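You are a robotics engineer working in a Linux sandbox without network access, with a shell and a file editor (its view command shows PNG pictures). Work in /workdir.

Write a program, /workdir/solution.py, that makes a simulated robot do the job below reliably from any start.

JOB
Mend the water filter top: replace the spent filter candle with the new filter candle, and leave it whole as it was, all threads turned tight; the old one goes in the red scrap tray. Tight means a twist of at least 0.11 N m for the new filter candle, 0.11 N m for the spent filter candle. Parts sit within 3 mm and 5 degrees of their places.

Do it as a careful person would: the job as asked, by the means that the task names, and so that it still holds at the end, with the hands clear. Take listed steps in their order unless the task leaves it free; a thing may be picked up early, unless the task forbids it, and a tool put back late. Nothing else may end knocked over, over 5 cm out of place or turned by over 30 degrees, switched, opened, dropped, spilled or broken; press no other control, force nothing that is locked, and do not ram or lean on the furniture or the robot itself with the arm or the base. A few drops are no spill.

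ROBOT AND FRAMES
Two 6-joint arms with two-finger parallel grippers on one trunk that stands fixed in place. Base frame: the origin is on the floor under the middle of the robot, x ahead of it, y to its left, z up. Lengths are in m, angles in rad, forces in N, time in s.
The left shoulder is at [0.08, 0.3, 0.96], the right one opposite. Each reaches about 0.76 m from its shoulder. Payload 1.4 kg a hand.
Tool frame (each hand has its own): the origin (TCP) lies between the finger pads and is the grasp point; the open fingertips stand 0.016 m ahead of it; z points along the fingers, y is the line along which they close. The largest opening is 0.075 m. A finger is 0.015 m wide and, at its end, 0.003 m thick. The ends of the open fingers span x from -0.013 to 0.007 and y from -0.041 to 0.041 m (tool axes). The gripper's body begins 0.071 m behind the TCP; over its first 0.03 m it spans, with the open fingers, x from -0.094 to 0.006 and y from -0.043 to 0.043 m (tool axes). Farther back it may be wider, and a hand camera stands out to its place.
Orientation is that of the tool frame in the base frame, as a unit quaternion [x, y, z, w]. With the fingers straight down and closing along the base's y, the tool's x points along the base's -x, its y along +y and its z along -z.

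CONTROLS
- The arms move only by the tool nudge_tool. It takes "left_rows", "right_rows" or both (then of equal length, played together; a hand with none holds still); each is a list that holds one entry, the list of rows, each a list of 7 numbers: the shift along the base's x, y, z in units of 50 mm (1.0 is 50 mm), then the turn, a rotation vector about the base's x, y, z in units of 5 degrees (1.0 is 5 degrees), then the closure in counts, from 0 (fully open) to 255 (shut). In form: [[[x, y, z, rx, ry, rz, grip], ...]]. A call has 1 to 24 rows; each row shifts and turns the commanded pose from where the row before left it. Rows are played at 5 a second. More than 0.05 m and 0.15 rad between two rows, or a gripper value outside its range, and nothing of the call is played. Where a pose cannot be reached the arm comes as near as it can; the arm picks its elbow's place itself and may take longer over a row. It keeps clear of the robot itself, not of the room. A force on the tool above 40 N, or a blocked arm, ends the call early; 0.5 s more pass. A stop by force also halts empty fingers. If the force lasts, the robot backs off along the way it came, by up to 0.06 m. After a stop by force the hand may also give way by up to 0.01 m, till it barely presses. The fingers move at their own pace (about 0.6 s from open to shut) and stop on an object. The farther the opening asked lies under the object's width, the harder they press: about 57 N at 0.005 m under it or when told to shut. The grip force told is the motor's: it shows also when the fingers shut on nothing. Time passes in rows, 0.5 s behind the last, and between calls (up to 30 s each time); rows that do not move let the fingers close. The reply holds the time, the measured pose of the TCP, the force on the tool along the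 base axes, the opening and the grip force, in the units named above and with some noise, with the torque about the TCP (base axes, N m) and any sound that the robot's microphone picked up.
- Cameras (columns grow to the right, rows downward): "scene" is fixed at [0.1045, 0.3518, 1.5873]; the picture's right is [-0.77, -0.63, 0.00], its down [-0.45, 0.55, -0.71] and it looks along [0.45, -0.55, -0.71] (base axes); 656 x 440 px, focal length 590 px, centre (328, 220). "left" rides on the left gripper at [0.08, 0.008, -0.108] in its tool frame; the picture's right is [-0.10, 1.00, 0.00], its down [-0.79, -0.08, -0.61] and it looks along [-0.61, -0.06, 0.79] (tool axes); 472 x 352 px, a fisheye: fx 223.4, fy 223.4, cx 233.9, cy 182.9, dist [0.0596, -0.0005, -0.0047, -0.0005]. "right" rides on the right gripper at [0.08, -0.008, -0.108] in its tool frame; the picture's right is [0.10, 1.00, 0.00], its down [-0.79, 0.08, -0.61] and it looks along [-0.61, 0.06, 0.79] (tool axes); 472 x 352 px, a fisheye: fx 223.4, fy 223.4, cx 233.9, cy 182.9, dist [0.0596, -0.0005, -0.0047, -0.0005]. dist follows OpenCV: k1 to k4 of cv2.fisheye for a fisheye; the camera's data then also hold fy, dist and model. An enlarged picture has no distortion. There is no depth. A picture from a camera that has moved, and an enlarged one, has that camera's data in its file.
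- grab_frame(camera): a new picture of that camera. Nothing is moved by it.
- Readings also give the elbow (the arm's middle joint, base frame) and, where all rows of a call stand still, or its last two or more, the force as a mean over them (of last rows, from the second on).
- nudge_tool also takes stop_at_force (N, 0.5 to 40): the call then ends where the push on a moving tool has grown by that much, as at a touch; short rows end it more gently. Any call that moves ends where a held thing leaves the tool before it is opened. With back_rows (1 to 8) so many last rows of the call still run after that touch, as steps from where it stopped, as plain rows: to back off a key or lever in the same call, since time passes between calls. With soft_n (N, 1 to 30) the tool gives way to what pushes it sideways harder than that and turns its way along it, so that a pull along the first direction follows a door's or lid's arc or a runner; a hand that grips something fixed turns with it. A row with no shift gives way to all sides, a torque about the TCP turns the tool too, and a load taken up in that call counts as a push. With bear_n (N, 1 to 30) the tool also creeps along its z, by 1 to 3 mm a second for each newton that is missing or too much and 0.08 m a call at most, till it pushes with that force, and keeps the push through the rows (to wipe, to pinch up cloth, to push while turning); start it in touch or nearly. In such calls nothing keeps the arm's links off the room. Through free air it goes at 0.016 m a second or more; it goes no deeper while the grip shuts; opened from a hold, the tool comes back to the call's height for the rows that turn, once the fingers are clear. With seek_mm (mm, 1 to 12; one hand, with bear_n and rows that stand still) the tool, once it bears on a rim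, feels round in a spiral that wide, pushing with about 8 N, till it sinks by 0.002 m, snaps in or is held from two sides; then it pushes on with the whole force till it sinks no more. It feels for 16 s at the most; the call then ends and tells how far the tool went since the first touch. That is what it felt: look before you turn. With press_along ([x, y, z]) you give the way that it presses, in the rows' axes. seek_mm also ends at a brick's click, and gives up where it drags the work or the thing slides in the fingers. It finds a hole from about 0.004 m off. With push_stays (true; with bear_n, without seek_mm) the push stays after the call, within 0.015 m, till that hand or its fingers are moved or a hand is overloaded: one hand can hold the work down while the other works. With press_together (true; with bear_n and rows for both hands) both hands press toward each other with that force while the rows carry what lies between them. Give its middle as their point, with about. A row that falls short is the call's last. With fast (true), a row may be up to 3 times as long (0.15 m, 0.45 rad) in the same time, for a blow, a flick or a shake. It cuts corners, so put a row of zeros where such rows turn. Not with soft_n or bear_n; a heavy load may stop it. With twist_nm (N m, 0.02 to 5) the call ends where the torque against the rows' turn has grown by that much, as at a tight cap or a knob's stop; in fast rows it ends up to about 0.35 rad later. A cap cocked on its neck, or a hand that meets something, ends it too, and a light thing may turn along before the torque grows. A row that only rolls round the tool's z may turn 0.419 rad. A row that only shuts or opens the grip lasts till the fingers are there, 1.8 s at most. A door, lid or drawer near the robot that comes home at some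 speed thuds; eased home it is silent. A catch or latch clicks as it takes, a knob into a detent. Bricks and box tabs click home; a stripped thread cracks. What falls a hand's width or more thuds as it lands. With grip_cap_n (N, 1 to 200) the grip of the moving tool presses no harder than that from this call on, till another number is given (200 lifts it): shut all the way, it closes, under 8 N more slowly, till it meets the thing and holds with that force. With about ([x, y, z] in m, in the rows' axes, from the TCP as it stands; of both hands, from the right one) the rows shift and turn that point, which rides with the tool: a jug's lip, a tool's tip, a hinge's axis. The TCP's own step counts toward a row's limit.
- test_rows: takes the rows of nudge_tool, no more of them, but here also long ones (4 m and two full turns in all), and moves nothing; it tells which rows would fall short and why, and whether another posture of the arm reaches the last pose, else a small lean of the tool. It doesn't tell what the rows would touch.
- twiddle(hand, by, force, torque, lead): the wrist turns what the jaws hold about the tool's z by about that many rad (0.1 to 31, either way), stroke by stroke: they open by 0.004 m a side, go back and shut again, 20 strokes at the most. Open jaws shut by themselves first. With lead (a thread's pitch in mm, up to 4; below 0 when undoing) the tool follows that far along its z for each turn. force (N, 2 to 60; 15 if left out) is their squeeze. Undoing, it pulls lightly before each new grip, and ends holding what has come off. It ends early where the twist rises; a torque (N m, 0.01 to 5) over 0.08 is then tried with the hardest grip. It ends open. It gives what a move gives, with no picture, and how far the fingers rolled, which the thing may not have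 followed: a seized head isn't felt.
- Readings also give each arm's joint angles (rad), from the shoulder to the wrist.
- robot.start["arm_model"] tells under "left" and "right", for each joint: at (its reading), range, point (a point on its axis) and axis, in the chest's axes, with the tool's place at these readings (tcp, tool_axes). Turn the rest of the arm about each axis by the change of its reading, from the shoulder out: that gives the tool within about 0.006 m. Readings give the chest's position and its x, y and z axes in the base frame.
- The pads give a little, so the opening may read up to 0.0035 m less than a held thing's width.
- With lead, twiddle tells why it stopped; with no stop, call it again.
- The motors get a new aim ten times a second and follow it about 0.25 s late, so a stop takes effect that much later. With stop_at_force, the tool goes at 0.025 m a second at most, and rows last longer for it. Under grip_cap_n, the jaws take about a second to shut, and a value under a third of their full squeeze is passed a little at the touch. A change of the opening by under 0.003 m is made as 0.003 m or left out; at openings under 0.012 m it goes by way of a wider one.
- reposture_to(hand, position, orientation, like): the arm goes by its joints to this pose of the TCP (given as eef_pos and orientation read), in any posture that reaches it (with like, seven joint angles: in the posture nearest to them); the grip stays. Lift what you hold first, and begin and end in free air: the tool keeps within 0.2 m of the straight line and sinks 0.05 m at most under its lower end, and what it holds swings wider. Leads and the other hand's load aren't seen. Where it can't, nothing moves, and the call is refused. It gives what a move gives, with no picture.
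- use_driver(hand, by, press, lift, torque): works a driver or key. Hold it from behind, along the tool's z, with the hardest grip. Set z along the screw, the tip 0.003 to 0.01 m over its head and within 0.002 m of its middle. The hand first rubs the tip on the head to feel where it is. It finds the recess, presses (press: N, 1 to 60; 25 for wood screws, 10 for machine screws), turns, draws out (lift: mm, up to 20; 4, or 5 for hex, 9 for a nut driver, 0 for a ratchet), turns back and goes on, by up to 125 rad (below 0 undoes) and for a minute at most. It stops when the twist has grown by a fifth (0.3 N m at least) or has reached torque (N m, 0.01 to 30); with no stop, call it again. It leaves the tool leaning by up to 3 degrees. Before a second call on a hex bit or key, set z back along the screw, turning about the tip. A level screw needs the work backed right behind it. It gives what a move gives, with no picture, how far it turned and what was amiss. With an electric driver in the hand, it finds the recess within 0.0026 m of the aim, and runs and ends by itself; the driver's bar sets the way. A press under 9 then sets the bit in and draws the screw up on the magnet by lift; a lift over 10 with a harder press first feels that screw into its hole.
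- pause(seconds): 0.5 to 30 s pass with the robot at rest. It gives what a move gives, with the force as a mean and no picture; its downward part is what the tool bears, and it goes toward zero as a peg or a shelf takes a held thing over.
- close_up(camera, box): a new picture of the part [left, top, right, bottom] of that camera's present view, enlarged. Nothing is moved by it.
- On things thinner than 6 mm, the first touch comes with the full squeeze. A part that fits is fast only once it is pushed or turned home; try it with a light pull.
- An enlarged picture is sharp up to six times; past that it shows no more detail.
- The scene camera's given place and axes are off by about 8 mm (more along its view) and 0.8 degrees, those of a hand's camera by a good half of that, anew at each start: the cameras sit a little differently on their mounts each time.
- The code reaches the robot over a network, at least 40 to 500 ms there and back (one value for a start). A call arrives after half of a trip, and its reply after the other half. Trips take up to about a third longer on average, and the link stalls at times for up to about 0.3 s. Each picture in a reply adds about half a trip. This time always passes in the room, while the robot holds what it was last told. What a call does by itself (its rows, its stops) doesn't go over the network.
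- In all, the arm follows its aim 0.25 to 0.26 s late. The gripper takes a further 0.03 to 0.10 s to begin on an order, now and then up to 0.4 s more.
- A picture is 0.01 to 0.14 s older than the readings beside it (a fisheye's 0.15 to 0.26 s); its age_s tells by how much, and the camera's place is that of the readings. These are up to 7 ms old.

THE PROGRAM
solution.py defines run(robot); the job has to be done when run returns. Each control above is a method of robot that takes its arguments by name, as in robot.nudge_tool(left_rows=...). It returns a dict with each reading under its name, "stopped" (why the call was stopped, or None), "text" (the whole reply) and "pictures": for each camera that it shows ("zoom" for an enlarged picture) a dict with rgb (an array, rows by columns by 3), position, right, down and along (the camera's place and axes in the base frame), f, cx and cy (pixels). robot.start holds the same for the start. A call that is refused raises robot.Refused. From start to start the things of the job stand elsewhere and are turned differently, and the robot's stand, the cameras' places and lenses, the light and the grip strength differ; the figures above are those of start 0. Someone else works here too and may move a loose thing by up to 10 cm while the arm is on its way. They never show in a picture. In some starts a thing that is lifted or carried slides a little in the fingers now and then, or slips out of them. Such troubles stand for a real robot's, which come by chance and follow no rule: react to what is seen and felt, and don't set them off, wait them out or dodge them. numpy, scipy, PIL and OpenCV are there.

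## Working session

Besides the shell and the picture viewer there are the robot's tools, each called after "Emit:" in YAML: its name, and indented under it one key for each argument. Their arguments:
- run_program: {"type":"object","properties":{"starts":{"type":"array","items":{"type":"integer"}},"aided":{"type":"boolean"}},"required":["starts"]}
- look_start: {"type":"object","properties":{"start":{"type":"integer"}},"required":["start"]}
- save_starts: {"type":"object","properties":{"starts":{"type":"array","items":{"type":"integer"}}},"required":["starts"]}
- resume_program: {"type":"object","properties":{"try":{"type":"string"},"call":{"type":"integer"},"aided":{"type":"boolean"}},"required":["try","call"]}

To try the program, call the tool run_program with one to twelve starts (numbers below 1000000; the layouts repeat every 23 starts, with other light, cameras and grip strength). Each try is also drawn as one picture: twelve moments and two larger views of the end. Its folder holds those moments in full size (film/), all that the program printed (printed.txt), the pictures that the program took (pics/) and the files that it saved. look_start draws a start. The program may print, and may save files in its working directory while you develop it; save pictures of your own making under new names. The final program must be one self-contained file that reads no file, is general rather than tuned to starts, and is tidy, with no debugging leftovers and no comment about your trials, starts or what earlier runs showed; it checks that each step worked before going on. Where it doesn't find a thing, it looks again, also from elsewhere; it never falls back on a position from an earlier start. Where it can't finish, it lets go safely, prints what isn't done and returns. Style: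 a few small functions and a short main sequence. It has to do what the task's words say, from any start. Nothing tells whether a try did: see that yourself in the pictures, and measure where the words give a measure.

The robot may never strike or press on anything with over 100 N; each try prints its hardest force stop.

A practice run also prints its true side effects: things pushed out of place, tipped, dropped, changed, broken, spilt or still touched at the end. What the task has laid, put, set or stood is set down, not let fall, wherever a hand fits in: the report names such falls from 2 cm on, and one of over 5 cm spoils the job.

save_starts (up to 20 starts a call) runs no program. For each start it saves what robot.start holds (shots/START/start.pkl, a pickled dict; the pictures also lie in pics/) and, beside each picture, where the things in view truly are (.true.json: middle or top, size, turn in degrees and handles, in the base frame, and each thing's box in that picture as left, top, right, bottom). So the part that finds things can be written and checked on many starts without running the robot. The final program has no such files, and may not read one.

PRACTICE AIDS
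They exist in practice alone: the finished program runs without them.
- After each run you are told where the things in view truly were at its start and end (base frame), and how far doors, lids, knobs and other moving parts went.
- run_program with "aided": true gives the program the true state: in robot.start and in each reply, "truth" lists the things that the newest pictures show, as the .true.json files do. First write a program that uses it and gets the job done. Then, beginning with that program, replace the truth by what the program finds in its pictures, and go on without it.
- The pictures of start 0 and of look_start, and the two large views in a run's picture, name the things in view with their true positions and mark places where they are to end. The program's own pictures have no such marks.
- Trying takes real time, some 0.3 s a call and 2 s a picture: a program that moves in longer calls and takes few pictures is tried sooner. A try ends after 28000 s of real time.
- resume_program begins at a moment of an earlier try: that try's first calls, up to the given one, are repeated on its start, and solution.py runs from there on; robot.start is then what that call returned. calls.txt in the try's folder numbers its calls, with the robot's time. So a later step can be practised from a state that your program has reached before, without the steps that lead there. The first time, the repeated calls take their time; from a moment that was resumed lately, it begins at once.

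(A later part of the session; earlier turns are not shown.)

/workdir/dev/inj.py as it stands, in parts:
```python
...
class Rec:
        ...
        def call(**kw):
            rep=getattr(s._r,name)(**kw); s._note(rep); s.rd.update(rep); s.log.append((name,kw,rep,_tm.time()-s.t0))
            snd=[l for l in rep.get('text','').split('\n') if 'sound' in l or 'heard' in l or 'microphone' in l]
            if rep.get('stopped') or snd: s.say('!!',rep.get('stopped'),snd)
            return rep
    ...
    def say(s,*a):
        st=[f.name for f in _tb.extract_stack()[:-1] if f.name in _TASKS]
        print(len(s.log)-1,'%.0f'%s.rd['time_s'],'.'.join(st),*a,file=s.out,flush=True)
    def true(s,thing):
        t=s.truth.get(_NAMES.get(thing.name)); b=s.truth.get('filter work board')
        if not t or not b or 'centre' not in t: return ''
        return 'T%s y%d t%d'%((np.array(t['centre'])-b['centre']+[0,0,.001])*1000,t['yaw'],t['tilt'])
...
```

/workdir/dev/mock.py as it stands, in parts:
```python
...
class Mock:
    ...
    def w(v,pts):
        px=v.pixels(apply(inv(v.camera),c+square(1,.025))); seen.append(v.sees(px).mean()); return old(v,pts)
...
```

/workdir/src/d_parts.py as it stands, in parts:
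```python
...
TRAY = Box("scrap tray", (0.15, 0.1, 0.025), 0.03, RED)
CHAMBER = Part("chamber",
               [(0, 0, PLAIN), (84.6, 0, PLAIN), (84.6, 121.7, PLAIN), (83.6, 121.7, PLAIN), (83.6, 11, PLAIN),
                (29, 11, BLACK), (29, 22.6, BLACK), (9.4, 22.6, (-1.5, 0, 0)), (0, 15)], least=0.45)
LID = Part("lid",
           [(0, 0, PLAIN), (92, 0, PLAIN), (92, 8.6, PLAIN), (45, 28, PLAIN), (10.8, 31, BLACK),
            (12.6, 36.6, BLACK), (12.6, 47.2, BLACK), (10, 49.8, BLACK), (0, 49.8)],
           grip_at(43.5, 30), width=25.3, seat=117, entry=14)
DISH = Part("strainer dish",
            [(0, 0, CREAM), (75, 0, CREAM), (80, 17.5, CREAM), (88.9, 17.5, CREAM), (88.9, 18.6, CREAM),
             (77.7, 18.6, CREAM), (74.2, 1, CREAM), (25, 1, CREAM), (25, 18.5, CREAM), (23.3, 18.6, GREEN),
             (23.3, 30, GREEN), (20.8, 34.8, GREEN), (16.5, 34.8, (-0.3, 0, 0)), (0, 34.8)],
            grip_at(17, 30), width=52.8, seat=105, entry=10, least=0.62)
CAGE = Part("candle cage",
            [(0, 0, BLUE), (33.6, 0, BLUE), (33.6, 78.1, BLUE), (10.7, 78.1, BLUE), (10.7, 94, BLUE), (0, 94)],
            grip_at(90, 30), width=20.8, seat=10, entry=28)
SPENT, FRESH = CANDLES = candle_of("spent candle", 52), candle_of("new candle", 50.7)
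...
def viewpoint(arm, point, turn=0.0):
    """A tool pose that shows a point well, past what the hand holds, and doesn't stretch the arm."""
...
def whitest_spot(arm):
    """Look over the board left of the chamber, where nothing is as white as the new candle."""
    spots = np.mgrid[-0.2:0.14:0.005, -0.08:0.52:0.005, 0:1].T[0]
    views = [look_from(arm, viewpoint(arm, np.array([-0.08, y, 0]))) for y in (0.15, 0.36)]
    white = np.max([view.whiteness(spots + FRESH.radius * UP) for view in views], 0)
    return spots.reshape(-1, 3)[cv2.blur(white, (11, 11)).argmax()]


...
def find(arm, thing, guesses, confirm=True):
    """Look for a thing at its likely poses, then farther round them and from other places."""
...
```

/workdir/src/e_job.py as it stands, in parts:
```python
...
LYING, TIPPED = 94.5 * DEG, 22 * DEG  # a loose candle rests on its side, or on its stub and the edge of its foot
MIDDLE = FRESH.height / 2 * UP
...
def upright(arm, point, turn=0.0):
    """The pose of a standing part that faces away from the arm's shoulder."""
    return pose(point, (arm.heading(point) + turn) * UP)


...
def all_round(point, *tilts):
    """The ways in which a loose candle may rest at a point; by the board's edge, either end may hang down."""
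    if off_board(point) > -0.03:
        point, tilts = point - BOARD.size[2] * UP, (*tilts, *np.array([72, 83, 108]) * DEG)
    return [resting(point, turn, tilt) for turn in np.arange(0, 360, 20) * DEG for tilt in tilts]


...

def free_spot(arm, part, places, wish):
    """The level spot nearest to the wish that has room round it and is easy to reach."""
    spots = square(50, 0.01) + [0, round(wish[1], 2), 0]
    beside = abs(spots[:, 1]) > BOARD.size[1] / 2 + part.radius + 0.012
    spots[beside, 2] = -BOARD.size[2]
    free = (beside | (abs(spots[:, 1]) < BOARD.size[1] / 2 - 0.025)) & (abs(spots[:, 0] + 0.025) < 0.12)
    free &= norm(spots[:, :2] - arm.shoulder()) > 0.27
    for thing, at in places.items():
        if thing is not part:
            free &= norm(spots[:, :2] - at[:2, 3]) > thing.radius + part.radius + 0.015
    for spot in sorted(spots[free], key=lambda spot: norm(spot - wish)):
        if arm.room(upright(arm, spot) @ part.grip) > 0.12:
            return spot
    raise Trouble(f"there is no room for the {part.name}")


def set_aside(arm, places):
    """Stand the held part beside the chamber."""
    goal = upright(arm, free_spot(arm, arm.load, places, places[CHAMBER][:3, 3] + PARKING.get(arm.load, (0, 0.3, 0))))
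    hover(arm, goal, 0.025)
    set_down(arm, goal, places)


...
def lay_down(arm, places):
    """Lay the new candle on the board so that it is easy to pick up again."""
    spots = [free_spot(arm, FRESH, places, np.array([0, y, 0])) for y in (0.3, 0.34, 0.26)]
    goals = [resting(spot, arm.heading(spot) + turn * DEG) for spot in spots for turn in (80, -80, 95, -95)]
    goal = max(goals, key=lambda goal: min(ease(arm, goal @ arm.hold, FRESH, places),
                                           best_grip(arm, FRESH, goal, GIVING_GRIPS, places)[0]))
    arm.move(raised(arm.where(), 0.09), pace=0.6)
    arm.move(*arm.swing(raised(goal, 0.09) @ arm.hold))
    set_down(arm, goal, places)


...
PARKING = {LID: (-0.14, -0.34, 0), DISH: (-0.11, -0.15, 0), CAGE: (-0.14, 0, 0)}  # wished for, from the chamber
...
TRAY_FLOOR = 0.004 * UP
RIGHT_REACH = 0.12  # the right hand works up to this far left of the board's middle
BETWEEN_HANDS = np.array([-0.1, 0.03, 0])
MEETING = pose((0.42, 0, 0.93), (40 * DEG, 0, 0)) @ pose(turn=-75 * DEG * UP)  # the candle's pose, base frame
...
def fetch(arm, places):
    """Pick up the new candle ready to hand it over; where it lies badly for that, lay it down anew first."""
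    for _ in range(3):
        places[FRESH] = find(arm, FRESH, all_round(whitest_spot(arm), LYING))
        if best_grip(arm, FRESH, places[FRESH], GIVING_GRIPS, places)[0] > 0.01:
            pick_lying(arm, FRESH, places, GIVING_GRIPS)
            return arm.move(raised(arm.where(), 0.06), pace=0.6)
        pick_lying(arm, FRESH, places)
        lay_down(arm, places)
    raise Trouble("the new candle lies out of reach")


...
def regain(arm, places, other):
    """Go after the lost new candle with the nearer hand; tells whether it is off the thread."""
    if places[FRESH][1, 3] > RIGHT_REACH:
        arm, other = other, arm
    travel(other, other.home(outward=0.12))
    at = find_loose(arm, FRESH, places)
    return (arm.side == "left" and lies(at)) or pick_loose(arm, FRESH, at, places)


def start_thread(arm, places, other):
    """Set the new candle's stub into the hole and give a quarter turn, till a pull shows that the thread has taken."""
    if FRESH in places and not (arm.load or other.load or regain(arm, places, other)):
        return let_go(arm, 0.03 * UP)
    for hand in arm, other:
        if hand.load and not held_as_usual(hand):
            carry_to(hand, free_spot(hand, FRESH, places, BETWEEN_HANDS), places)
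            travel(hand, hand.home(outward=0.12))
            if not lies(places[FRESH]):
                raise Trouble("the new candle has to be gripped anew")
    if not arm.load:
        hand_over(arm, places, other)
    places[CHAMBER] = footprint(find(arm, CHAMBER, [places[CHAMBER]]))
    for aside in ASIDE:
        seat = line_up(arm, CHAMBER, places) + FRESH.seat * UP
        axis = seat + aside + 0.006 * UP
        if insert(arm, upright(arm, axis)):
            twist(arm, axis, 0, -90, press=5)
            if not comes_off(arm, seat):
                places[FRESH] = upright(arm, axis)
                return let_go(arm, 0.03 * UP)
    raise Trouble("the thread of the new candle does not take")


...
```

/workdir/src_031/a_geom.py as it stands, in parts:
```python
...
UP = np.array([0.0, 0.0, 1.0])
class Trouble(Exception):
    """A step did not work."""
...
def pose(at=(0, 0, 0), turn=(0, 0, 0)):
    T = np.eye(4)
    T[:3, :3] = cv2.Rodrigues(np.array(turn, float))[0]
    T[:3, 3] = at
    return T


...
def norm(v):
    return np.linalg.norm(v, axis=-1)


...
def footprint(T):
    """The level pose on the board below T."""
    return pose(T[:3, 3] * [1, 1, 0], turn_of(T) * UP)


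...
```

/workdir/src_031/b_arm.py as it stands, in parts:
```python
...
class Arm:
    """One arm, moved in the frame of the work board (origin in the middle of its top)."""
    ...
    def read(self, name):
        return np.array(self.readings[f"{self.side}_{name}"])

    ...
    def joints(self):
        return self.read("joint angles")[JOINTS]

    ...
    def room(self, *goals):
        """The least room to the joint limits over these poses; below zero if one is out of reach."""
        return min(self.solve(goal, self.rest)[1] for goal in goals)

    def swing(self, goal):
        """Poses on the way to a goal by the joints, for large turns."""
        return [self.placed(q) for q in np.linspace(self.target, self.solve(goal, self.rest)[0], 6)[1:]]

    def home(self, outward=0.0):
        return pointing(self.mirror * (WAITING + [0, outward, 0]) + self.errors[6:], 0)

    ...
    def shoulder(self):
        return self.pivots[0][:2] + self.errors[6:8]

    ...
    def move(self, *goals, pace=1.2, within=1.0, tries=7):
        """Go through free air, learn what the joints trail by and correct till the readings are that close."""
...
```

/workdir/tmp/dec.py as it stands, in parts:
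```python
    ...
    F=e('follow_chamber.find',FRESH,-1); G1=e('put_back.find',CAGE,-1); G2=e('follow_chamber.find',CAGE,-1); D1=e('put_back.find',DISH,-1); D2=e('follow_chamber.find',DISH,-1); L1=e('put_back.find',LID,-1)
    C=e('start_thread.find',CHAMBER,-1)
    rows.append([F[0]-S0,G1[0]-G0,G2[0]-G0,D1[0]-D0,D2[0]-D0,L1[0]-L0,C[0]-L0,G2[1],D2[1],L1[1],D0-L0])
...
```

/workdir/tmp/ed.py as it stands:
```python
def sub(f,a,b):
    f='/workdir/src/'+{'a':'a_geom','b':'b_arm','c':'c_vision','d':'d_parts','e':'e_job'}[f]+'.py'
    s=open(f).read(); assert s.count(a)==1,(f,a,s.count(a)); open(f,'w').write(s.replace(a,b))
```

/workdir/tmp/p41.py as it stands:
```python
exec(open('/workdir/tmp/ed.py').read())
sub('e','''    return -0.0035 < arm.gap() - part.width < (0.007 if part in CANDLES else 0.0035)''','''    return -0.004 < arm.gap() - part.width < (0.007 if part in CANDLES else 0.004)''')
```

```bash
cd /workdir; cat > tmp/p42.py <<'E'
exec(open('/workdir/tmp/ed.py').read())
sub('e','''def free_spot(arm, part, places, wish):
    """The level spot nearest to the wish that has room round it and is easy to reach."""''','''def free_spot(part, places, wish, *arms):
    """The level spot nearest to the wish that has room round it and is easy for these arms to reach."""''')
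sub('e','''    free &= norm(spots[:, :2] - arm.shoulder()) > 0.27
''','')
sub('e','''        if arm.room(upright(arm, spot) @ part.grip) > 0.12:
            return spot''','''        if all(reaches(arm, part, spot) for arm in arms):
            return spot''')
sub('e','''def free_spot(''','''def reaches(arm, part, point):
    return norm(point[:2] - arm.shoulder()) > 0.27 and arm.room(upright(arm, point) @ part.grip) > 0.12


def free_spot(''')
sub('e','''free_spot(arm, arm.load, places, places[CHAMBER][:3, 3] + PARKING.get(arm.load, (0, 0.3, 0))))''','''free_spot(arm.load, places, places[CHAMBER][:3, 3] + PARKING.get(arm.load, (0, 0.3, 0)), arm))''')
sub('e','''free_spot(arm, FRESH, places, np.array([0, y, 0]))''','''free_spot(FRESH, places, np.array([0, y, 0]), arm)''')
sub('e','''free_spot(hand, FRESH, places, BETWEEN_HANDS)''','''free_spot(FRESH, places, BETWEEN_HANDS, arm, other)''')
sub('e','''RIGHT_REACH = 0.12  # the right hand works up to this far left of the board's middle
''','')
sub('e','''    """Go after the lost new candle with the nearer hand; tells whether it is off the thread."""
    if places[FRESH][1, 3] > RIGHT_REACH:
''','''    """Go after the lost new candle, with the left hand if it is far; tells whether it is off the thread."""
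    if places[FRESH][1, 3] > 0 and not reaches(arm, FRESH, footprint(places[FRESH])[:3, 3]):
''')
sub('e','''        places[FRESH] = find(arm, FRESH, all_round(whitest_spot(arm), LYING))
''','''        spot = footprint(places[FRESH] @ pose(MIDDLE))[:3, 3] if FRESH in places else whitest_spot(arm)
        places[FRESH] = find(arm, FRESH, all_round(spot, LYING))
''')
E
python3 tmp/p42.py; awk 'length>120{print FILENAME": "FNR}' src/*; grep -n "reaches" src/* | head -20
cat > tmp/t5.py <<'E'
import sys; sys.argv=['x']
exec(open('/workdir/dev/mock.py').read())
for i,(B,t,n) in enumerate(L):
    M=Mock(B,t,(n[0],n[1],n[2]+90,*n[3:])); rd=dict(M.start)
    right,left=Arm(M,'right',rd),Arm(M,'left',rd)
    for a in(right,left): a.errors=a.known=np.r_[np.zeros(6),-M.B]
    places={CHAMBER:M.w[CHAMBER],TRAY:M.w[TRAY]}
    for p in LID,DISH,CAGE: places[p]=pose(free_spot(p,places,places[CHAMBER][:3,3]+PARKING[p],right))
    try: s=free_spot(FRESH,places,BETWEEN_HANDS,right,left)
    except Trouble: s=None
    lim=[max([y for y in np.arange(-.2,.45,.02) if reaches(right,FRESH,np.array([x,y,0]))]+[-1]) for x in(-.14,-.05,.05)]
    print(i,B,np.round(t[:2],2),s,np.round(lim,2))
E
python3 tmp/t5.py
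```

```text
src/c_vision.py:81:def fit(view, outline, place, doubt, reaches, start=0.0):
src/c_vision.py:90:    for reach in reaches:
src/d_parts.py:122:def refine(view, thing, guess, doubt=None, reaches=(12, 8, 5, 3, 2)):
src/d_parts.py:129:                      np.diag((doubt * np.repeat([0.001, DEG], 3)) ** 2), reaches)
src/d_parts.py:164:    found = [refine(view, thing, guess, reaches=(8, 5, 3, 2)) for guess in ranked([view], thing, guesses)[:5]]
src/d_parts.py:165:    return clearest(found + [refine(view, thing, guesses[0], reaches=(5, 3, 2))])
src/e_job.py:153:def reaches(arm, part, point):
src/e_job.py:167:        if all(reaches(arm, part, spot) for arm in arms):
src/e_job.py:459:    if places[FRESH][1, 3] > 0 and not reaches(arm, FRESH, footprint(places[FRESH])[:3, 3]):
0 (0.547, -0.11) [-0.02 -0.01] [-0.14  0.04  0.  ] [ 0.24  0.16 -0.02]
1 (0.497, -0.01) [0.02 0.08] [-0.11  0.03  0.  ] [ 0.18  0.12 -0.  ]
2 (0.497, -0.01) [-0.07  0.12] [-0.1  -0.01  0.  ] [ 0.18  0.12 -0.  ]
3 (0.547, -0.16) [-0.04  0.08] [-0.14  0.17  0.  ] [0.3  0.22 0.04]
4 (0.547, -0.16) [0.   0.05] [-0.13  0.02  0.  ] [0.3  0.22 0.04]
5 (0.497, -0.11) [-0.09  0.13] [-0.1  -0.01  0.  ] [0.28 0.22 0.1 ]
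6 (0.547, -0.16) [0.05 0.01] [-0.11  0.04  0.  ] [0.3  0.22 0.04]
7 (0.397, -0.06) [0.03 0.05] [-0.1   0.03  0.  ] [0.28 0.24 0.16]
8 (0.497, -0.16) [-0.   -0.01] [-0.13  0.04  0.  ] [0.34 0.26 0.14]
9 (0.547, -0.11) [-0.07  0.11] [-0.12 -0.01  0.  ] [ 0.24  0.16 -0.02]
10 (0.547, -0.01) [0.05 0.13] [-0.1   0.03  0.  ] [ 0.14  0.06 -0.12]
11 (0.447, -0.11) [-0.03  0.11] [-0.12  0.01  0.  ] [0.32 0.26 0.16]
12 (0.547, -0.16) [0.   0.08] [-0.13  0.03  0.  ] [0.3  0.22 0.04]
13 (0.447, -0.06) [-0.13  0.04] [0.   0.01 0.  ] [0.26 0.2  0.12]
14 (0.447, -0.06) [-0.05  0.16] [-0.1   0.03  0.  ] [0.26 0.2  0.12]
15 (0.497, -0.01) [-0.1   0.03] [-0.12 -0.1   0.  ] [ 0.18  0.12 -0.  ]
16 (0.497, -0.11) [-0.02  0.02] [-0.14  0.09  0.  ] [0.28 0.22 0.1 ]
17 (0.497, -0.01) [0.03 0.06] [-0.11  0.03  0.  ] [ 0.18  0.12 -0.  ]
18 (0.497, -0.06) [-0.06  0.09] [-0.14 -0.02  0.  ] [0.24 0.16 0.04]
19 (0.497, -0.06) [-0.13  0.05] [-0.01 -0.01  0.  ] [0.24 0.16 0.04]
20 (0.547, -0.06) [-0.14 -0.01] [-0.06  0.1   0.  ] [ 0.2   0.12 -0.06]
21 (0.397, -0.01) [-0.05  0.14] [-0.1   0.02  0.  ] [0.24 0.2  0.12]
22 (0.497, -0.01) [0.01 0.02] [-0.13  0.03  0.  ] [ 0.18  0.12 -0.  ]
```

```bash
cd /workdir; sed -i 's/def reaches(arm/def within_reach(arm/; s/all(reaches(arm/all(within_reach(arm/; s/not reaches(arm/not within_reach(arm/' src/e_job.py
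cat > dev/inj3.py <<'E'

# ---- injected losses of the new candle on its way
_run2=run
def run(robot):
    G=globals(); rng=np.random.default_rng(int(abs(sum(robot.start['left_eef_pos'])+sum(robot.start['right_eef_pos']))*1e4))
    mode=rng.choice(_MODES); ofetch=G['fetch']; ofind=G['find']; olet=G['let_go']; print('mode',mode); S={'done':False,'arms':{}}
    class Done(BaseException): pass
    for k in('unscrew','scrap'): G[k]=lambda *a:None
    ocal=G['calibrate']
    def cal(arm,places,other): S['arms']={arm.side:arm,other.side:other}; S['places']=places; return ocal(arm,places,other)
    G['calibrate']=cal
    def lose(a,goals,lo,hi):
        aims=a.aims(goals,1.2,0); k=int(rng.integers(lo,min(len(aims)-1,hi))); a.robot.say('INJECT',k,len(aims)); S['done']=True
        rows=a.rows(aims[:k+3])
        for r in rows[k:]: r[6]=55.
        a.call('nudge_tool',**{a.side+'_rows':[rows]}); a.command,a.target=aims[:k+3][-1],a.joints(); a.grip=55.
        a.call('pause',seconds=1); a.robot.say('FELL',a.robot.true(FRESH)); print('fell',a.robot.true(FRESH)); a.gap=lambda:0.0; ob=G['back_off']
        def bo(arm,places):
            ob(arm,places)
            if arm is a: del a.gap; G['back_off']=ob
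        G['back_off']=bo
        raise Trouble('injected slip')
    def f2(arm,thing,guesses,*r):
        if thing is CHAMBER and arm.load is FRESH: raise Done
        return ofind(arm,thing,guesses,*r)
    G['find']=f2
    def let(a,*r):
        olet(a,*r); R=S['arms']['right']
        if a.side=='left' and R.load is FRESH:
            if S['done']: raise Done
            a.move(*a.swing(a.home()))
            lose(R,R.swing(viewpoint(R,S['places'][CHAMBER][:3,3]+CHAMBER.height*UP)),0,8)
    G['let_go']=let
    def fetch2(a,places):
        G['fetch']=ofetch; ofetch(a,places)
        if mode=='swing': lose(a,a.swing(pose(a.errors[6:])@MEETING@a.hold),7,20)
    G['fetch']=fetch2
    try: _run2(robot)
    except Done: print('recovered')
_MODES=['swing','swing','right']
E
cat dev/rec2.py dev/inj3.py > dev/inj.py; bash dev/mk.sh inj; bash dev/ma.sh "0" "7"; python3 dev/mock.py f0 f1 f14 | cut -c1-200
```

```text
1397 solution.py
== 0 time 694 calls 335 pics 62 {'new c': [-0.0, -200.0, 21.0], 'lid': [5.0, -200.0, 119.0], 'strai': [5.0, -200.0, 107.0], 'candl': [5.0, -200.0, 12.0], 'spent': [-10.0, -25.0, 5.0]}
{'calibrate': 47, 'survey': 15, 'lift_out': 75, 'unscrew': 136, 'scrap': 22, 'start_thread': 116, 'tighten': 181, 'put_back': 97, 'withdraw': 5}
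== 7 time 659 calls 316 pics 56 {'new c': [0.0, -200.0, 21.0], 'lid': [4.0, -199.0, 119.0], 'strai': [4.0, -199.0, 107.0], 'candl': [4.0, -199.0, 12.0], 'spent': [42.0, 39.0, 5.0]}
== 0 [ 0.55 -0.11] [-0.02 -0.01] [-0.04  0.26 13.  ] ['F65', 'S107'] time 69 {}
== 1 [ 0.5  -0.01] [0.02 0.08] [ -0.02   0.27 141.  ] ['F65', 'S115'] time 66 {}
== 14 [ 0.45 -0.06] [-0.05  0.16] [  -0.02    0.46 -145.     72.  ] ['S72', 'S107'] time 61 {'fetch.pick_lying.pick.close_on basket': np.float64(0.001), 'fetch.lay_down basket': np.float64(0.002)}
```

Emit:
run_program:
  starts: [412,413,414,415,416,417,418,419,420,421,429,434]
  aided: true

```text
start 412: the program ran to its end; ended at 473 s after 265 calls; force stops 0; side effects: fl candle is still touched; picture: runs/033_start412/film.png
truly, at the start (base frame, m): chamber lid middle [0.397, -0.21, 0.889], turned -90.0 degrees; new filter candle middle [0.423, 0.307, 0.774], turned 0.0 degrees; red scrap tray top [0.349, 0.134, 0.751], turned -167.0 degrees; scrap tray middle [0.349, 0.134, 0.762], turned 103.0 degrees; filter work board middle [0.397, -0.01, 0.748], turned -90.0 degrees; filter chamber middle [0.397, -0.21, 0.808], turned -90.0 degrees; washing basket middle [0.47, 0.605, 0.78], turned 0.0 degrees; green school t-shirt middle [0.473, 0.611, 0.769], its own corners (two of the hem, then the upper outer ends) [[0.486, 0.578, 0.745], [0.49, 0.604, 0.74], [0.558, 0.669, 0.74], [0.371, 0.584, 0.74]], the middle of its top edge [0.455, 0.655, 0.741], 22% lying open
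truly, at the end (base frame, m): candle cage middle [0.279, -0.131, 0.794], turned -67.0 degrees; strainer dish middle [0.37, -0.397, 0.757], turned -124.0 degrees; carbon cartridge middle [0.369, -0.397, 0.766], turned -124.0 degrees; chamber lid middle [0.261, -0.558, 0.76], turned -158.0 degrees; new filter candle middle [0.413, -0.021, 0.954], turned -85.0 degrees; spent filter candle middle [0.397, -0.21, 0.795], turned -90.0 degrees; red scrap tray top [0.346, 0.132, 0.751], turned -165.0 degrees; filter work board middle [0.397, -0.01, 0.748], turned -90.0 degrees; scrap tray middle [0.346, 0.132, 0.762], turned 105.0 degrees; filter chamber middle [0.397, -0.21, 0.808], turned -90.0 degrees; leaflet middle [0.678, -0.01, 0.868], turned -90.0 degrees
mode swing
fell T[-16.  12.  27.] y-121 t95
injected slip
stopped in row 12 (left hand): the held thing left the tool; the commanded pose is now the measured one
calls 266 pictures 50 time 472.9 real 1336
recovered

start 413: the program ran to its end; ended at 358 s after 202 calls; force stops 0; side effects: fl candle is still touched; picture: runs/033_start413/film.png
truly, at the start (base frame, m): chamber lid middle [0.497, -0.21, 0.889], turned -90.0 degrees; new filter candle middle [0.461, 0.24, 0.774], turned -37.0 degrees; red scrap tray top [0.503, 0.009, 0.751], turned 99.0 degrees; scrap tray middle [0.503, 0.009, 0.762], turned 9.0 degrees
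truly, at the end (base frame, m): candle cage middle [0.359, -0.212, 0.794], turned -85.0 degrees; strainer dish middle [0.389, -0.36, 0.757], turned -112.0 degrees; carbon cartridge middle [0.389, -0.361, 0.766], turned -112.0 degrees; chamber lid middle [0.36, -0.559, 0.76], turned -142.0 degrees; new filter candle middle [0.428, -0.021, 0.958], turned -85.0 degrees; spent filter candle middle [0.497, -0.21, 0.795], turned -90.0 degrees; red scrap tray top [0.501, -0.003, 0.751], turned 102.0 degrees; scrap tray middle [0.501, -0.003, 0.762], turned 12.0 degrees; filter work board middle [0.497, -0.01, 0.748], turned -90.0 degrees; filter chamber middle [0.497, -0.21, 0.808], turned -90.0 degrees; leaflet middle [0.778, -0.01, 0.868], turned -90.0 degrees
mode swing
fell T[30. 23. 31.] y-5 t93
injected slip
calls 203 pictures 40 time 358.1 real 1071
recovered

start 414: the program ran to its end; ended at 531 s after 275 calls; force stops 0; side effects: fl candle is still touched; picture: runs/033_start414/film.png
truly, at the start (base frame, m): chamber lid middle [0.547, -0.31, 0.889], turned -90.0 degrees; new filter candle middle [0.505, 0.145, 0.774], turned 13.0 degrees; red scrap tray top [0.532, -0.123, 0.751], turned 66.0 degrees
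truly, at the end (base frame, m): candle cage middle [0.404, -0.302, 0.794], turned -90.0 degrees; strainer dish middle [0.421, -0.45, 0.757], turned -111.0 degrees; carbon cartridge middle [0.421, -0.45, 0.766], turned -111.0 degrees; chamber lid middle [0.405, -0.65, 0.76], turned -133.0 degrees; new filter candle middle [0.399, -0.027, 0.951], turned 114.0 degrees; spent filter candle middle [0.548, -0.312, 0.795], turned -90.0 degrees; red scrap tray top [0.536, -0.093, 0.751], turned 61.0 degrees; scrap tray middle [0.536, -0.093, 0.762], turned -29.0 degrees; filter work board middle [0.547, -0.11, 0.748], turned -90.0 degrees; filter chamber middle [0.548, -0.312, 0.808], turned -90.0 degrees
mode right
fell T[-47. -82.  27.] y-124 t95
injected slip
calls 276 pictures 48 time 530.8 real 1418
recovered

start 415: the program ran to its end; ended at 312 s after 198 calls; force stops 0; side effects: fl candle is still touched; picture: runs/033_start415/film.png
truly, at the start (base frame, m): chamber lid middle [0.497, -0.21, 0.889], turned -90.0 degrees; new filter candle middle [0.478, 0.26, 0.774], turned 141.0 degrees; red scrap tray top [0.516, 0.066, 0.751], turned 14.0 degrees; filter chamber middle [0.497, -0.21, 0.808], turned -90.0 degrees; filter work board middle [0.497, -0.01, 0.748], turned -90.0 degrees; scrap tray middle [0.516, 0.066, 0.762], turned -76.0 degrees
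truly, at the end (base frame, m): candle cage middle [0.36, -0.211, 0.794], turned -86.0 degrees; strainer dish middle [0.389, -0.359, 0.757], turned -112.0 degrees; carbon cartridge middle [0.389, -0.359, 0.766], turned -112.0 degrees; chamber lid middle [0.358, -0.559, 0.76], turned -143.0 degrees; new filter candle middle [0.417, -0.021, 0.948], turned 171.0 degrees; spent filter candle middle [0.497, -0.21, 0.795], turned -90.0 degrees; red scrap tray top [0.525, 0.033, 0.751], turned 9.0 degrees; filter work board middle [0.497, -0.01, 0.748], turned -90.0 degrees; scrap tray middle [0.525, 0.033, 0.762], turned -81.0 degrees; filter chamber middle [0.497, -0.21, 0.808], turned -90.0 degrees; leaflet middle [0.778, -0.01, 0.868], turned -90.0 degrees
mode swing
fell T[  9. 176.  27.] y-14 t95
injected slip
calls 199 pictures 40 time 312.5 real 928
recovered

start 416: the program ran to its end; ended at 844 s after 346 calls; force stops 0; side effects: none; picture: runs/033_start416/film.png
truly, at the start (base frame, m): chamber lid middle [0.497, -0.21, 0.889], turned -90.0 degrees; new filter candle middle [0.46, 0.299, 0.774], turned 96.0 degrees; red scrap tray top [0.426, 0.114, 0.751], turned 137.0 degrees; scrap tray middle [0.426, 0.114, 0.762], turned 47.0 degrees
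truly, at the end (base frame, m): candle cage middle [0.359, -0.213, 0.794], turned -85.0 degrees; strainer dish middle [0.389, -0.361, 0.757], turned -113.0 degrees; carbon cartridge middle [0.389, -0.361, 0.766], turned -113.0 degrees; chamber lid middle [0.361, -0.56, 0.76], turned -143.0 degrees; new filter candle middle [0.604, 0.13, 0.774], turned 61.0 degrees; spent filter candle middle [0.497, -0.21, 0.795], turned -90.0 degrees; red scrap tray top [0.386, 0.114, 0.751], turned 129.0 degrees; filter chamber middle [0.497, -0.21, 0.808], turned -90.0 degrees; scrap tray middle [0.386, 0.114, 0.762], turned 39.0 degrees
mode swing
fell T[107. 140.  27.] y61 t95
injected slip
the fingers missed the new candle
the new candle is not to be found
the fingers missed the new candle
a pose is out of reach
Stopped: a pose is out of reach. Not done: fit the new candle; screw it tight; put back the cage; put back the dish; put back the lid
calls 347 pictures 66 time 843.7 real 2511

start 417: the program ran to its end; ended at 351 s after 201 calls; force stops 0; side effects: fl candle is still touched; picture: runs/033_start417/film.png
truly, at the start (base frame, m): chamber lid middle [0.547, -0.36, 0.889], turned -90.0 degrees; new filter candle middle [0.507, 0.055, 0.774], turned -102.0 degrees; red scrap tray top [0.502, -0.084, 0.751], turned -89.0 degrees; filter chamber middle [0.547, -0.36, 0.808], turned -90.0 degrees; filter work board middle [0.547, -0.16, 0.748], turned -90.0 degrees; scrap tray middle [0.502, -0.084, 0.762], turned -179.0 degrees; washing basket middle [0.62, 0.455, 0.78], turned 0.0 degrees; green school t-shirt middle [0.623, 0.461, 0.769], its own corners (two of the hem, then the upper outer ends) [[0.636, 0.428, 0.745], [0.64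, 0.454, 0.74], [0.708, 0.519, 0.74], [0.521, 0.434, 0.74]], the middle of its top edge [0.605, 0.505, 0.741], 22% lying open
truly, at the end (base frame, m): candle cage middle [0.405, -0.355, 0.794], turned -91.0 degrees; strainer dish middle [0.422, -0.503, 0.757], turned -112.0 degrees; chamber lid middle [0.405, -0.704, 0.76], turned -132.0 degrees; new filter candle middle [0.423, -0.025, 0.949], turned -115.0 degrees; spent filter candle middle [0.547, -0.36, 0.795], turned -90.0 degrees; red scrap tray top [0.561, -0.049, 0.751], turned -91.0 degrees; scrap tray middle [0.561, -0.049, 0.762], turned 179.0 degrees; filter work board middle [0.547, -0.16, 0.748], turned -90.0 degrees; filter chamber middle [0.547, -0.36, 0.808], turned -90.0 degrees; leaflet middle [0.828, -0.16, 0.868], turned -90.0 degrees
mode swing
fell T[ -2. 314.  27.] y65 t95
injected slip
calls 202 pictures 38 time 350.6 real 1008
recovered

start 418: the program ran to its end; ended at 504 s after 255 calls; force stops 0; side effects: fl candle is still touched; picture: runs/033_start418/film.png
truly, at the start (base frame, m): chamber lid middle [0.547, -0.36, 0.889], turned -90.0 degrees; new filter candle middle [0.525, 0.168, 0.774], turned -118.0 degrees; red scrap tray top [0.547, -0.108, 0.751], turned 97.0 degrees; filter chamber middle [0.547, -0.36, 0.808], turned -90.0 degrees; filter work board middle [0.547, -0.16, 0.748], turned -90.0 degrees; washing basket middle [0.62, 0.455, 0.78], turned 0.0 degrees; green school t-shirt middle [0.623, 0.461, 0.769], its own corners (two of the hem, then the upper outer ends) [[0.636, 0.428, 0.745], [0.64, 0.454, 0.74], [0.708, 0.519, 0.74], [0.521, 0.434, 0.74]], the middle of its top edge [0.605, 0.505, 0.741], 22% lying open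; scrap tray middle [0.547, -0.108, 0.762], turned 7.0 degrees
truly, at the end (base frame, m): candle cage middle [0.402, -0.356, 0.794], turned -92.0 degrees; strainer dish middle [0.434, -0.51, 0.757], turned -112.0 degrees; carbon cartridge middle [0.433, -0.51, 0.766], turned -112.0 degrees; chamber lid middle [0.406, -0.703, 0.76], turned -132.0 degrees; new filter candle middle [0.414, -0.021, 0.952], turned 81.0 degrees; red scrap tray top [0.558, -0.027, 0.751], turned 51.0 degrees; scrap tray middle [0.558, -0.027, 0.762], turned -39.0 degrees; filter work board middle [0.547, -0.16, 0.748], turned -90.0 degrees; filter chamber middle [0.547, -0.361, 0.808], turned -90.0 degrees
mode right
fell T[ -99. -114.   27.] y146 t95
injected slip
calls 256 pictures 46 time 503.5 real 1316
recovered

start 419: the program crashed; ended at 577 s after 322 calls; force stops 0; side effects: fl old is still touched; picture: runs/033_start419/film.png
truly, at the start (base frame, m): chamber lid middle [0.497, -0.31, 0.889], turned -90.0 degrees; new filter candle middle [0.484, 0.198, 0.774], turned -46.0 degrees; red scrap tray top [0.41, 0.018, 0.751], turned 10.0 degrees; filter chamber middle [0.497, -0.31, 0.808], turned -90.0 degrees; filter work board middle [0.497, -0.11, 0.748], turned -90.0 degrees; scrap tray middle [0.41, 0.018, 0.762], turned -80.0 degrees; washing basket middle [0.57, 0.505, 0.78], turned 0.0 degrees; green school t-shirt middle [0.573, 0.511, 0.769], its own corners (two of the hem, then the upper outer ends) [[0.586, 0.478, 0.745], [0.59, 0.504, 0.74], [0.658, 0.569, 0.74], [0.471, 0.484, 0.74]], the middle of its top edge [0.555, 0.555, 0.741], 22% lying open
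truly, at the end (base frame, m): candle cage middle [0.338, -0.299, 0.794], turned -78.0 degrees; strainer dish middle [0.368, -0.456, 0.757], turned -114.0 degrees; carbon cartridge middle [0.368, -0.456, 0.766], turned -114.0 degrees; chamber lid middle [0.35, -0.652, 0.76], turned -139.0 degrees; new filter candle middle [0.49, -0.238, 0.839], turned -46.0 degrees; spent filter candle middle [0.474, -0.28, 0.795], turned -168.0 degrees; red scrap tray top [0.41, 0.018, 0.751], turned 9.0 degrees; filter chamber middle [0.474, -0.28, 0.808], turned -168.0 degrees; filter work board middle [0.497, -0.11, 0.748], turned -90.0 degrees; scrap tray middle [0.41, 0.018, 0.762], turned -81.0 degrees; leaflet middle [0.778, -0.11, 0.868], turned -90.0 degrees; green school t-shirt middle [0.573, 0.511, 0.769], its own corners (two of the hem, then the upper outer ends) [[0.586, 0.478, 0.745], [0.59, 0.504, 0.74], [0.658, 0.569, 0.74], [0.471, 0.484, 0.74]], the middle of its top edge [0.555, 0.555, 0.741], 22% lying open; washing basket middle [0.57, 0.505, 0.78], turned 0.0 degrees
mode right
fell T[ -15. -155.   96.] y49 t67
injected slip
the new candle is not to be found
the new candle is not to be found
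the new candle is not to be found
the new candle is not to be found
calls 323 pictures 62 time 576.6 real 1719
Traceback (most recent call last):
  File "solution.py", line 1395, in run
    try: _run2(robot)
         ~~~~~^^^^^^^
  File "solution.py", line 1354, in run
    try: _run(rec)
         ~~~~^^^^^
  File "solution.py", line 1287, in run
    attempt(lambda: task(arm, places, *more), arms, places)
    ~~~~~~~^^^^^^^^^^^^^^^^^^^^^^^^^^^^^^^^^^^^^^^^^^^^^^^^
  File "solution.py", line 1246, in attempt
    return task()
  File "solution.py", line 1287, in <lambda>
    attempt(lambda: task(arm, places, *more), arms, places)
                    ~~~~^^^^^^^^^^^^^^^^^^^^
  File "solution.py", line 1214, in put_back
    follow_chamber(arm, places, seats, below)
    ~~~~~~~~~~~~~~^^^^^^^^^^^^^^^^^^^^^^^^^^^
  File "solution.py", line 1195, in follow_chamber
    expected = upright(arm, places[CHAMBER][:3, 3] + seats[top][0])
                                                     ~~~~~^^^^^
KeyError: <<run_path>.Part object at 0x7f2263d91910>

start 420: the program ran to its end; ended at 346 s after 194 calls; force stops 0; side effects: fl candle is still touched; picture: runs/033_start420/film.png
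truly, at the start (base frame, m): chamber lid middle [0.547, -0.36, 0.889], turned -90.0 degrees; new filter candle middle [0.498, 0.117, 0.774], turned -151.0 degrees; red scrap tray top [0.596, -0.148, 0.751], turned -74.0 degrees; filter chamber middle [0.547, -0.36, 0.808], turned -90.0 degrees; washing basket middle [0.62, 0.455, 0.78], turned 0.0 degrees; green school t-shirt middle [0.623, 0.461, 0.769], its own corners (two of the hem, then the upper outer ends) [[0.636, 0.428, 0.745], [0.64, 0.454, 0.74], [0.708, 0.519, 0.74], [0.521, 0.434, 0.74]], the middle of its top edge [0.605, 0.505, 0.741], 22% lying open; filter work board middle [0.547, -0.16, 0.748], turned -90.0 degrees
truly, at the end (base frame, m): candle cage middle [0.406, -0.356, 0.794], turned -92.0 degrees; strainer dish middle [0.423, -0.503, 0.757], turned -112.0 degrees; chamber lid middle [0.401, -0.703, 0.76], turned -132.0 degrees; new filter candle middle [0.403, -0.025, 0.948], turned 113.0 degrees; spent filter candle middle [0.547, -0.36, 0.795], turned -90.0 degrees; red scrap tray top [0.596, -0.148, 0.751], turned -73.0 degrees; filter work board middle [0.547, -0.16, 0.748], turned -90.0 degrees; scrap tray middle [0.596, -0.148, 0.762], turned -163.0 degrees; filter chamber middle [0.547, -0.36, 0.808], turned -90.0 degrees
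mode swing
fell T[-124.  113.   27.] y-165 t95
injected slip
calls 195 pictures 39 time 345.4 real 1057
recovered

start 421: the program ran to its end; ended at 320 s after 186 calls; force stops 1, the hardest at 40 N; side effects: fl candle is still touched; picture: runs/033_start421/film.png
truly, at the start (base frame, m): chamber lid middle [0.397, -0.26, 0.889], turned -90.0 degrees; new filter candle middle [0.408, 0.266, 0.774], turned -18.0 degrees; red scrap tray top [0.431, -0.011, 0.751], turned -139.0 degrees; filter chamber middle [0.397, -0.26, 0.808], turned -90.0 degrees; washing basket middle [0.47, 0.555, 0.78], turned 0.0 degrees; green school t-shirt middle [0.473, 0.561, 0.769], its own corners (two of the hem, then the upper outer ends) [[0.486, 0.528, 0.745], [0.49, 0.554, 0.74], [0.558, 0.619, 0.74], [0.371, 0.534, 0.74]], the middle of its top edge [0.455, 0.605, 0.741], 22% lying open; filter work board middle [0.397, -0.06, 0.748], turned -90.0 degrees; scrap tray middle [0.431, -0.011, 0.762], turned 131.0 degrees
truly, at the end (base frame, m): candle cage middle [0.307, -0.165, 0.794], turned -65.0 degrees; strainer dish middle [0.359, -0.442, 0.757], turned -125.0 degrees; carbon cartridge middle [0.359, -0.442, 0.766], turned -125.0 degrees; chamber lid middle [0.258, -0.61, 0.76], turned -158.0 degrees; new filter candle middle [0.358, 0.089, 0.789], turned -34.0 degrees; spent filter candle middle [0.397, -0.26, 0.795], turned -90.0 degrees; red scrap tray top [0.37, -0.096, 0.797], turned -101.0 degrees; filter work board middle [0.397, -0.06, 0.748], turned -90.0 degrees; scrap tray middle [0.372, -0.085, 0.797], turned 171.0 degrees; filter chamber middle [0.397, -0.26, 0.808], turned -90.0 degrees; leaflet middle [0.684,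 -0.06, 0.868], turned -91.0 degrees; washing basket middle [0.47, 0.555, 0.78], turned 0.0 degrees; green school t-shirt middle [0.473, 0.561, 0.769], its own corners (two of the hem, then the upper outer ends) [[0.486, 0.528, 0.745], [0.49, 0.554, 0.74], [0.558, 0.619, 0.74], [0.371, 0.534, 0.74]], the middle of its top edge [0.455, 0.605, 0.741], 22% lying open
mode swing
fell T[172. 151.  27.] y-10 t94
injected slip
the right hand is held back
the right hand is held back
the right hand is held back
the right hand is held back
Stopped: the right hand is held back. Not done: fit the new candle; screw it tight; put back the cage; put back the dish; put back the lid
The right hand is not clear: the right hand does not get there
calls 187 pictures 33 time 319.6 real 941

start 429: the program ran to its end; ended at 802 s after 355 calls; force stops 0; side effects: fl candle is still touched; picture: runs/033_start429/film.png
truly, at the start (base frame, m): chamber lid middle [0.497, -0.21, 0.889], turned -90.0 degrees; new filter candle middle [0.464, 0.258, 0.774], turned -17.0 degrees; red scrap tray top [0.4, 0.022, 0.751], turned 27.0 degrees; scrap tray middle [0.4, 0.022, 0.762], turned -63.0 degrees
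truly, at the end (base frame, m): candle cage middle [0.357, -0.213, 0.794], turned -86.0 degrees; strainer dish middle [0.387, -0.358, 0.757], turned -112.0 degrees; carbon cartridge middle [0.386, -0.359, 0.766], turned -112.0 degrees; chamber lid middle [0.36, -0.559, 0.76], turned -143.0 degrees; new filter candle middle [0.462, -0.173, 0.88], turned 130.0 degrees; spent filter candle middle [0.495, -0.207, 0.795], turned -90.0 degrees; red scrap tray top [0.4, 0.022, 0.751], turned 27.0 degrees; filter chamber middle [0.495, -0.207, 0.808], turned -90.0 degrees; filter work board middle [0.497, -0.01, 0.748], turned -90.0 degrees; scrap tray middle [0.4, 0.022, 0.762], turned -63.0 degrees; leaflet middle [0.778, -0.01, 0.868], turned -90.0 degrees; washing basket middle [0.57, 0.605, 0.78], turned 0.0 degrees; green school t-shirt middle [0.573, 0.611, 0.769], its own corners (two of the hem, then the upper outer ends) [[0.586, 0.578, 0.745], [0.59, 0.604, 0.74], [0.658, 0.669, 0.74], [0.471, 0.584, 0.74]], the middle of its top edge [0.555, 0.655, 0.741], 22% lying open
mode right
fell T[ -40. -170.   92.] y118 t29
injected slip
the new candle is not to be found
the fingers missed the new candle
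the fingers missed the new candle
calls 356 pictures 68 time 801.9 real 2442
recovered

start 434: the program ran to its end; ended at 787 s after 327 calls; force stops 0; side effects: none; picture: runs/033_start434/film.png
truly, at the start (base frame, m): chamber lid middle [0.547, -0.26, 0.889], turned -90.0 degrees; new filter candle middle [0.472, 0.099, 0.774], turned 168.0 degrees; red scrap tray top [0.411, -0.071, 0.751], turned 47.0 degrees; scrap tray middle [0.411, -0.071, 0.762], turned -43.0 degrees; filter chamber middle [0.547, -0.26, 0.808], turned -90.0 degrees; filter work board middle [0.547, -0.06, 0.748], turned -90.0 degrees
truly, at the end (base frame, m): candle cage middle [0.408, -0.26, 0.794], turned -89.0 degrees; strainer dish middle [0.435, -0.408, 0.757], turned -111.0 degrees; carbon cartridge middle [0.435, -0.408, 0.766], turned -111.0 degrees; chamber lid middle [0.407, -0.608, 0.76], turned -138.0 degrees; new filter candle middle [0.714, -0.007, 0.774], turned 165.0 degrees; spent filter candle middle [0.547, -0.26, 0.795], turned -90.0 degrees; red scrap tray top [0.395, -0.086, 0.751], turned 60.0 degrees; filter chamber middle [0.547, -0.26, 0.808], turned -90.0 degrees; scrap tray middle [0.395, -0.086, 0.762], turned -30.0 degrees
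mode swing
fell T[167.  53.  27.] y165 t95
injected slip
the fingers missed the new candle
the new candle lies out of reach
the new candle lies out of reach
the fingers missed the new candle
Stopped: the fingers missed the new candle. Not done: fit the new candle; screw it tight; put back the cage; put back the dish; put back the lid
calls 328 pictures 69 time 786.8 real 2835
```

```bash
cd /workdir; for s in 421 416; do echo == $s; grep -E "start_thread|BACK|withdraw" runs/033_start$s/dev.txt | grep -v reconcile | sed -n '/INJECT/,$p' | cut -c1-215 | sed 's/start_thread\.//' | head -32; done
```

```text
== 421
134 190 hand_over INJECT 9 13
136 195 hand_over FELL T[172. 151.  27.] y-10 t94
136 195  BACK right injected slip
138 197  BACK left injected slip
154 252 regain.pick_loose.pick.travel MOVE short [-1.1 -0.1 -6. ] [-0.1  0.6  0.1] room 0.64 at [154.6 109.3  87.6] miss [-1.1 -0.1 -6. ] e [-0.   0.6 -0.1 -0.1 -0.2 -0. ] F [2.5 2.5 1.2] Tz 0.0 g63.5
156 253 regain.pick_loose.pick SEE new can 0.80 [168.6 158.7  30.6] tilt az-88 el0 T[172. 151.  27.] y-10 t94 
163 262 regain.pick_loose.pick GRIP at [168.7 140.7  39. ] miss [-1.3 -1.2 -2.7] e [-0.1  0.1  0.3  0.1 -0.3 -0.1] F [-3.  -3.  -0.4] Tz -0.01 g52.4 off [ 2.1  0.  -1.1]
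165 269 carry_to RELAX [140.5 117.1 136.4] T[146. 126. 131.] y-3 t91
166 270  BACK right the right hand is held back
166 270  BACK left the right hand is held back
168 275 carry_to RELAX [ 80.9  71.  124.6] T[ 84.  79. 106.] y7 t80
170 279  BACK left the right hand is held back
172 284 carry_to RELAX [ 26.9  28.2 106.2] T[29. 37. 91.] y-2 t91
174 287  BACK left the right hand is held back
176 292 carry_to RELAX [-18.1   4.8  96.6] T[-15.  15.  85.] y-4 t91
178 296  BACK left the right hand is held back
== 416
166 291 hand_over INJECT 12 25
168 297 hand_over FELL T[107. 140.  27.] y61 t95
168 297  BACK right injected slip
170 300  BACK left injected slip
203 413 regain.pick_loose.pick.travel MOVE short [5.1 3.8 5. ] [-5.3  4.6  3.9] room -0.15 at [-172.2  126.6   72.6] miss [ 1.  -0.1  4.1] e [-0.   0.5 -2.2  1.5  0.1 -0.1] F [ 1.7  1.7 -1. ] Tz 0.01 g6
205 415 regain.pick_loose.pick SEE new can 0.41 [-197.1  153.    26.4] tilt az-89 el4 T[107. 140.  27.] y61 t95 
212 426 regain.pick_loose.pick.travel MOVE short [ 2.6  1.5 -1.6] [-5.3  4.8  3.5] room -0.14 at [-164.8  118.5   84.2] miss [-1.2 -2.  -2.5] e [0.1 0.  0.5 0.1 0.  0.1] F [-2.  -1.1  0. ] Tz -0.01 g63.
214 428 regain.pick_loose.pick SEE new can 0.35 [-196.6  137.4   27.8] tilt az-87 el4 T[107. 140.  27.] y61 t95 
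221 439 regain.pick_loose.pick.travel MOVE short [6.5 5.  5.2] [-2.9  2.8  2.9] room -0.11 at [-167.7   99.5   78.5] miss [3.3 2.2 4.5] e [-0.1  0.2 -1.7  0.5  0.2 -0.1] F [0.8 1.2 0.9] Tz 0.0 g63.2
223 440 regain.pick_loose.pick SEE new can 0.37 [-194.5  140.9   32.9] tilt az-87 el3 T[107. 140.  27.] y61 t95 
230 452 regain.pick_loose.pick.close_on MOVE short [ 2.3  0.4 -4.7] [-1.8  1.4  1.5] room -0.05 at [-192.1  123.    44.3] miss [ 0.9 -1.  -4.9] e [-0.  -0.1  1.4 -1.1  0.2 -0.2] F [-0.1 -1.7  7.8] Tz -0
233 459  BACK right the fingers missed the new candle
233 459  BACK left the fingers missed the new candle
282 621  BACK right the new candle is not to be found
282 621  BACK left the new candle is not to be found
312 754 regain.pick_loose.pick SEE new can 0.38 [-221.8  195.2   30.2] tilt az1 el19 T[107. 140.  27.] y61 t95 
315 758 regain.pick_loose.pick SEE new can 0.33 [-223.3  195.3   36. ] tilt az7 el20 T[107. 140.  27.] y61 t95 
322 770 regain.pick_loose.pick.close_on MOVE short [ 6.6  9.9 12.7] [ 0.7 -0.7  0.6] room -0.04 at [-218.3  184.9   35.8] miss [ 5.9  8.8 12.5] e [ 0.  -1.  -1.  -0.9  0.3  0. ] F [1.5 3.1 4.3] Tz -0.02
325 776  BACK right the fingers missed the new candle
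325 776  BACK left the fingers missed the new candle
344 837  BACK right a pose is out of reach
344 837  BACK left a pose is out of reach
```

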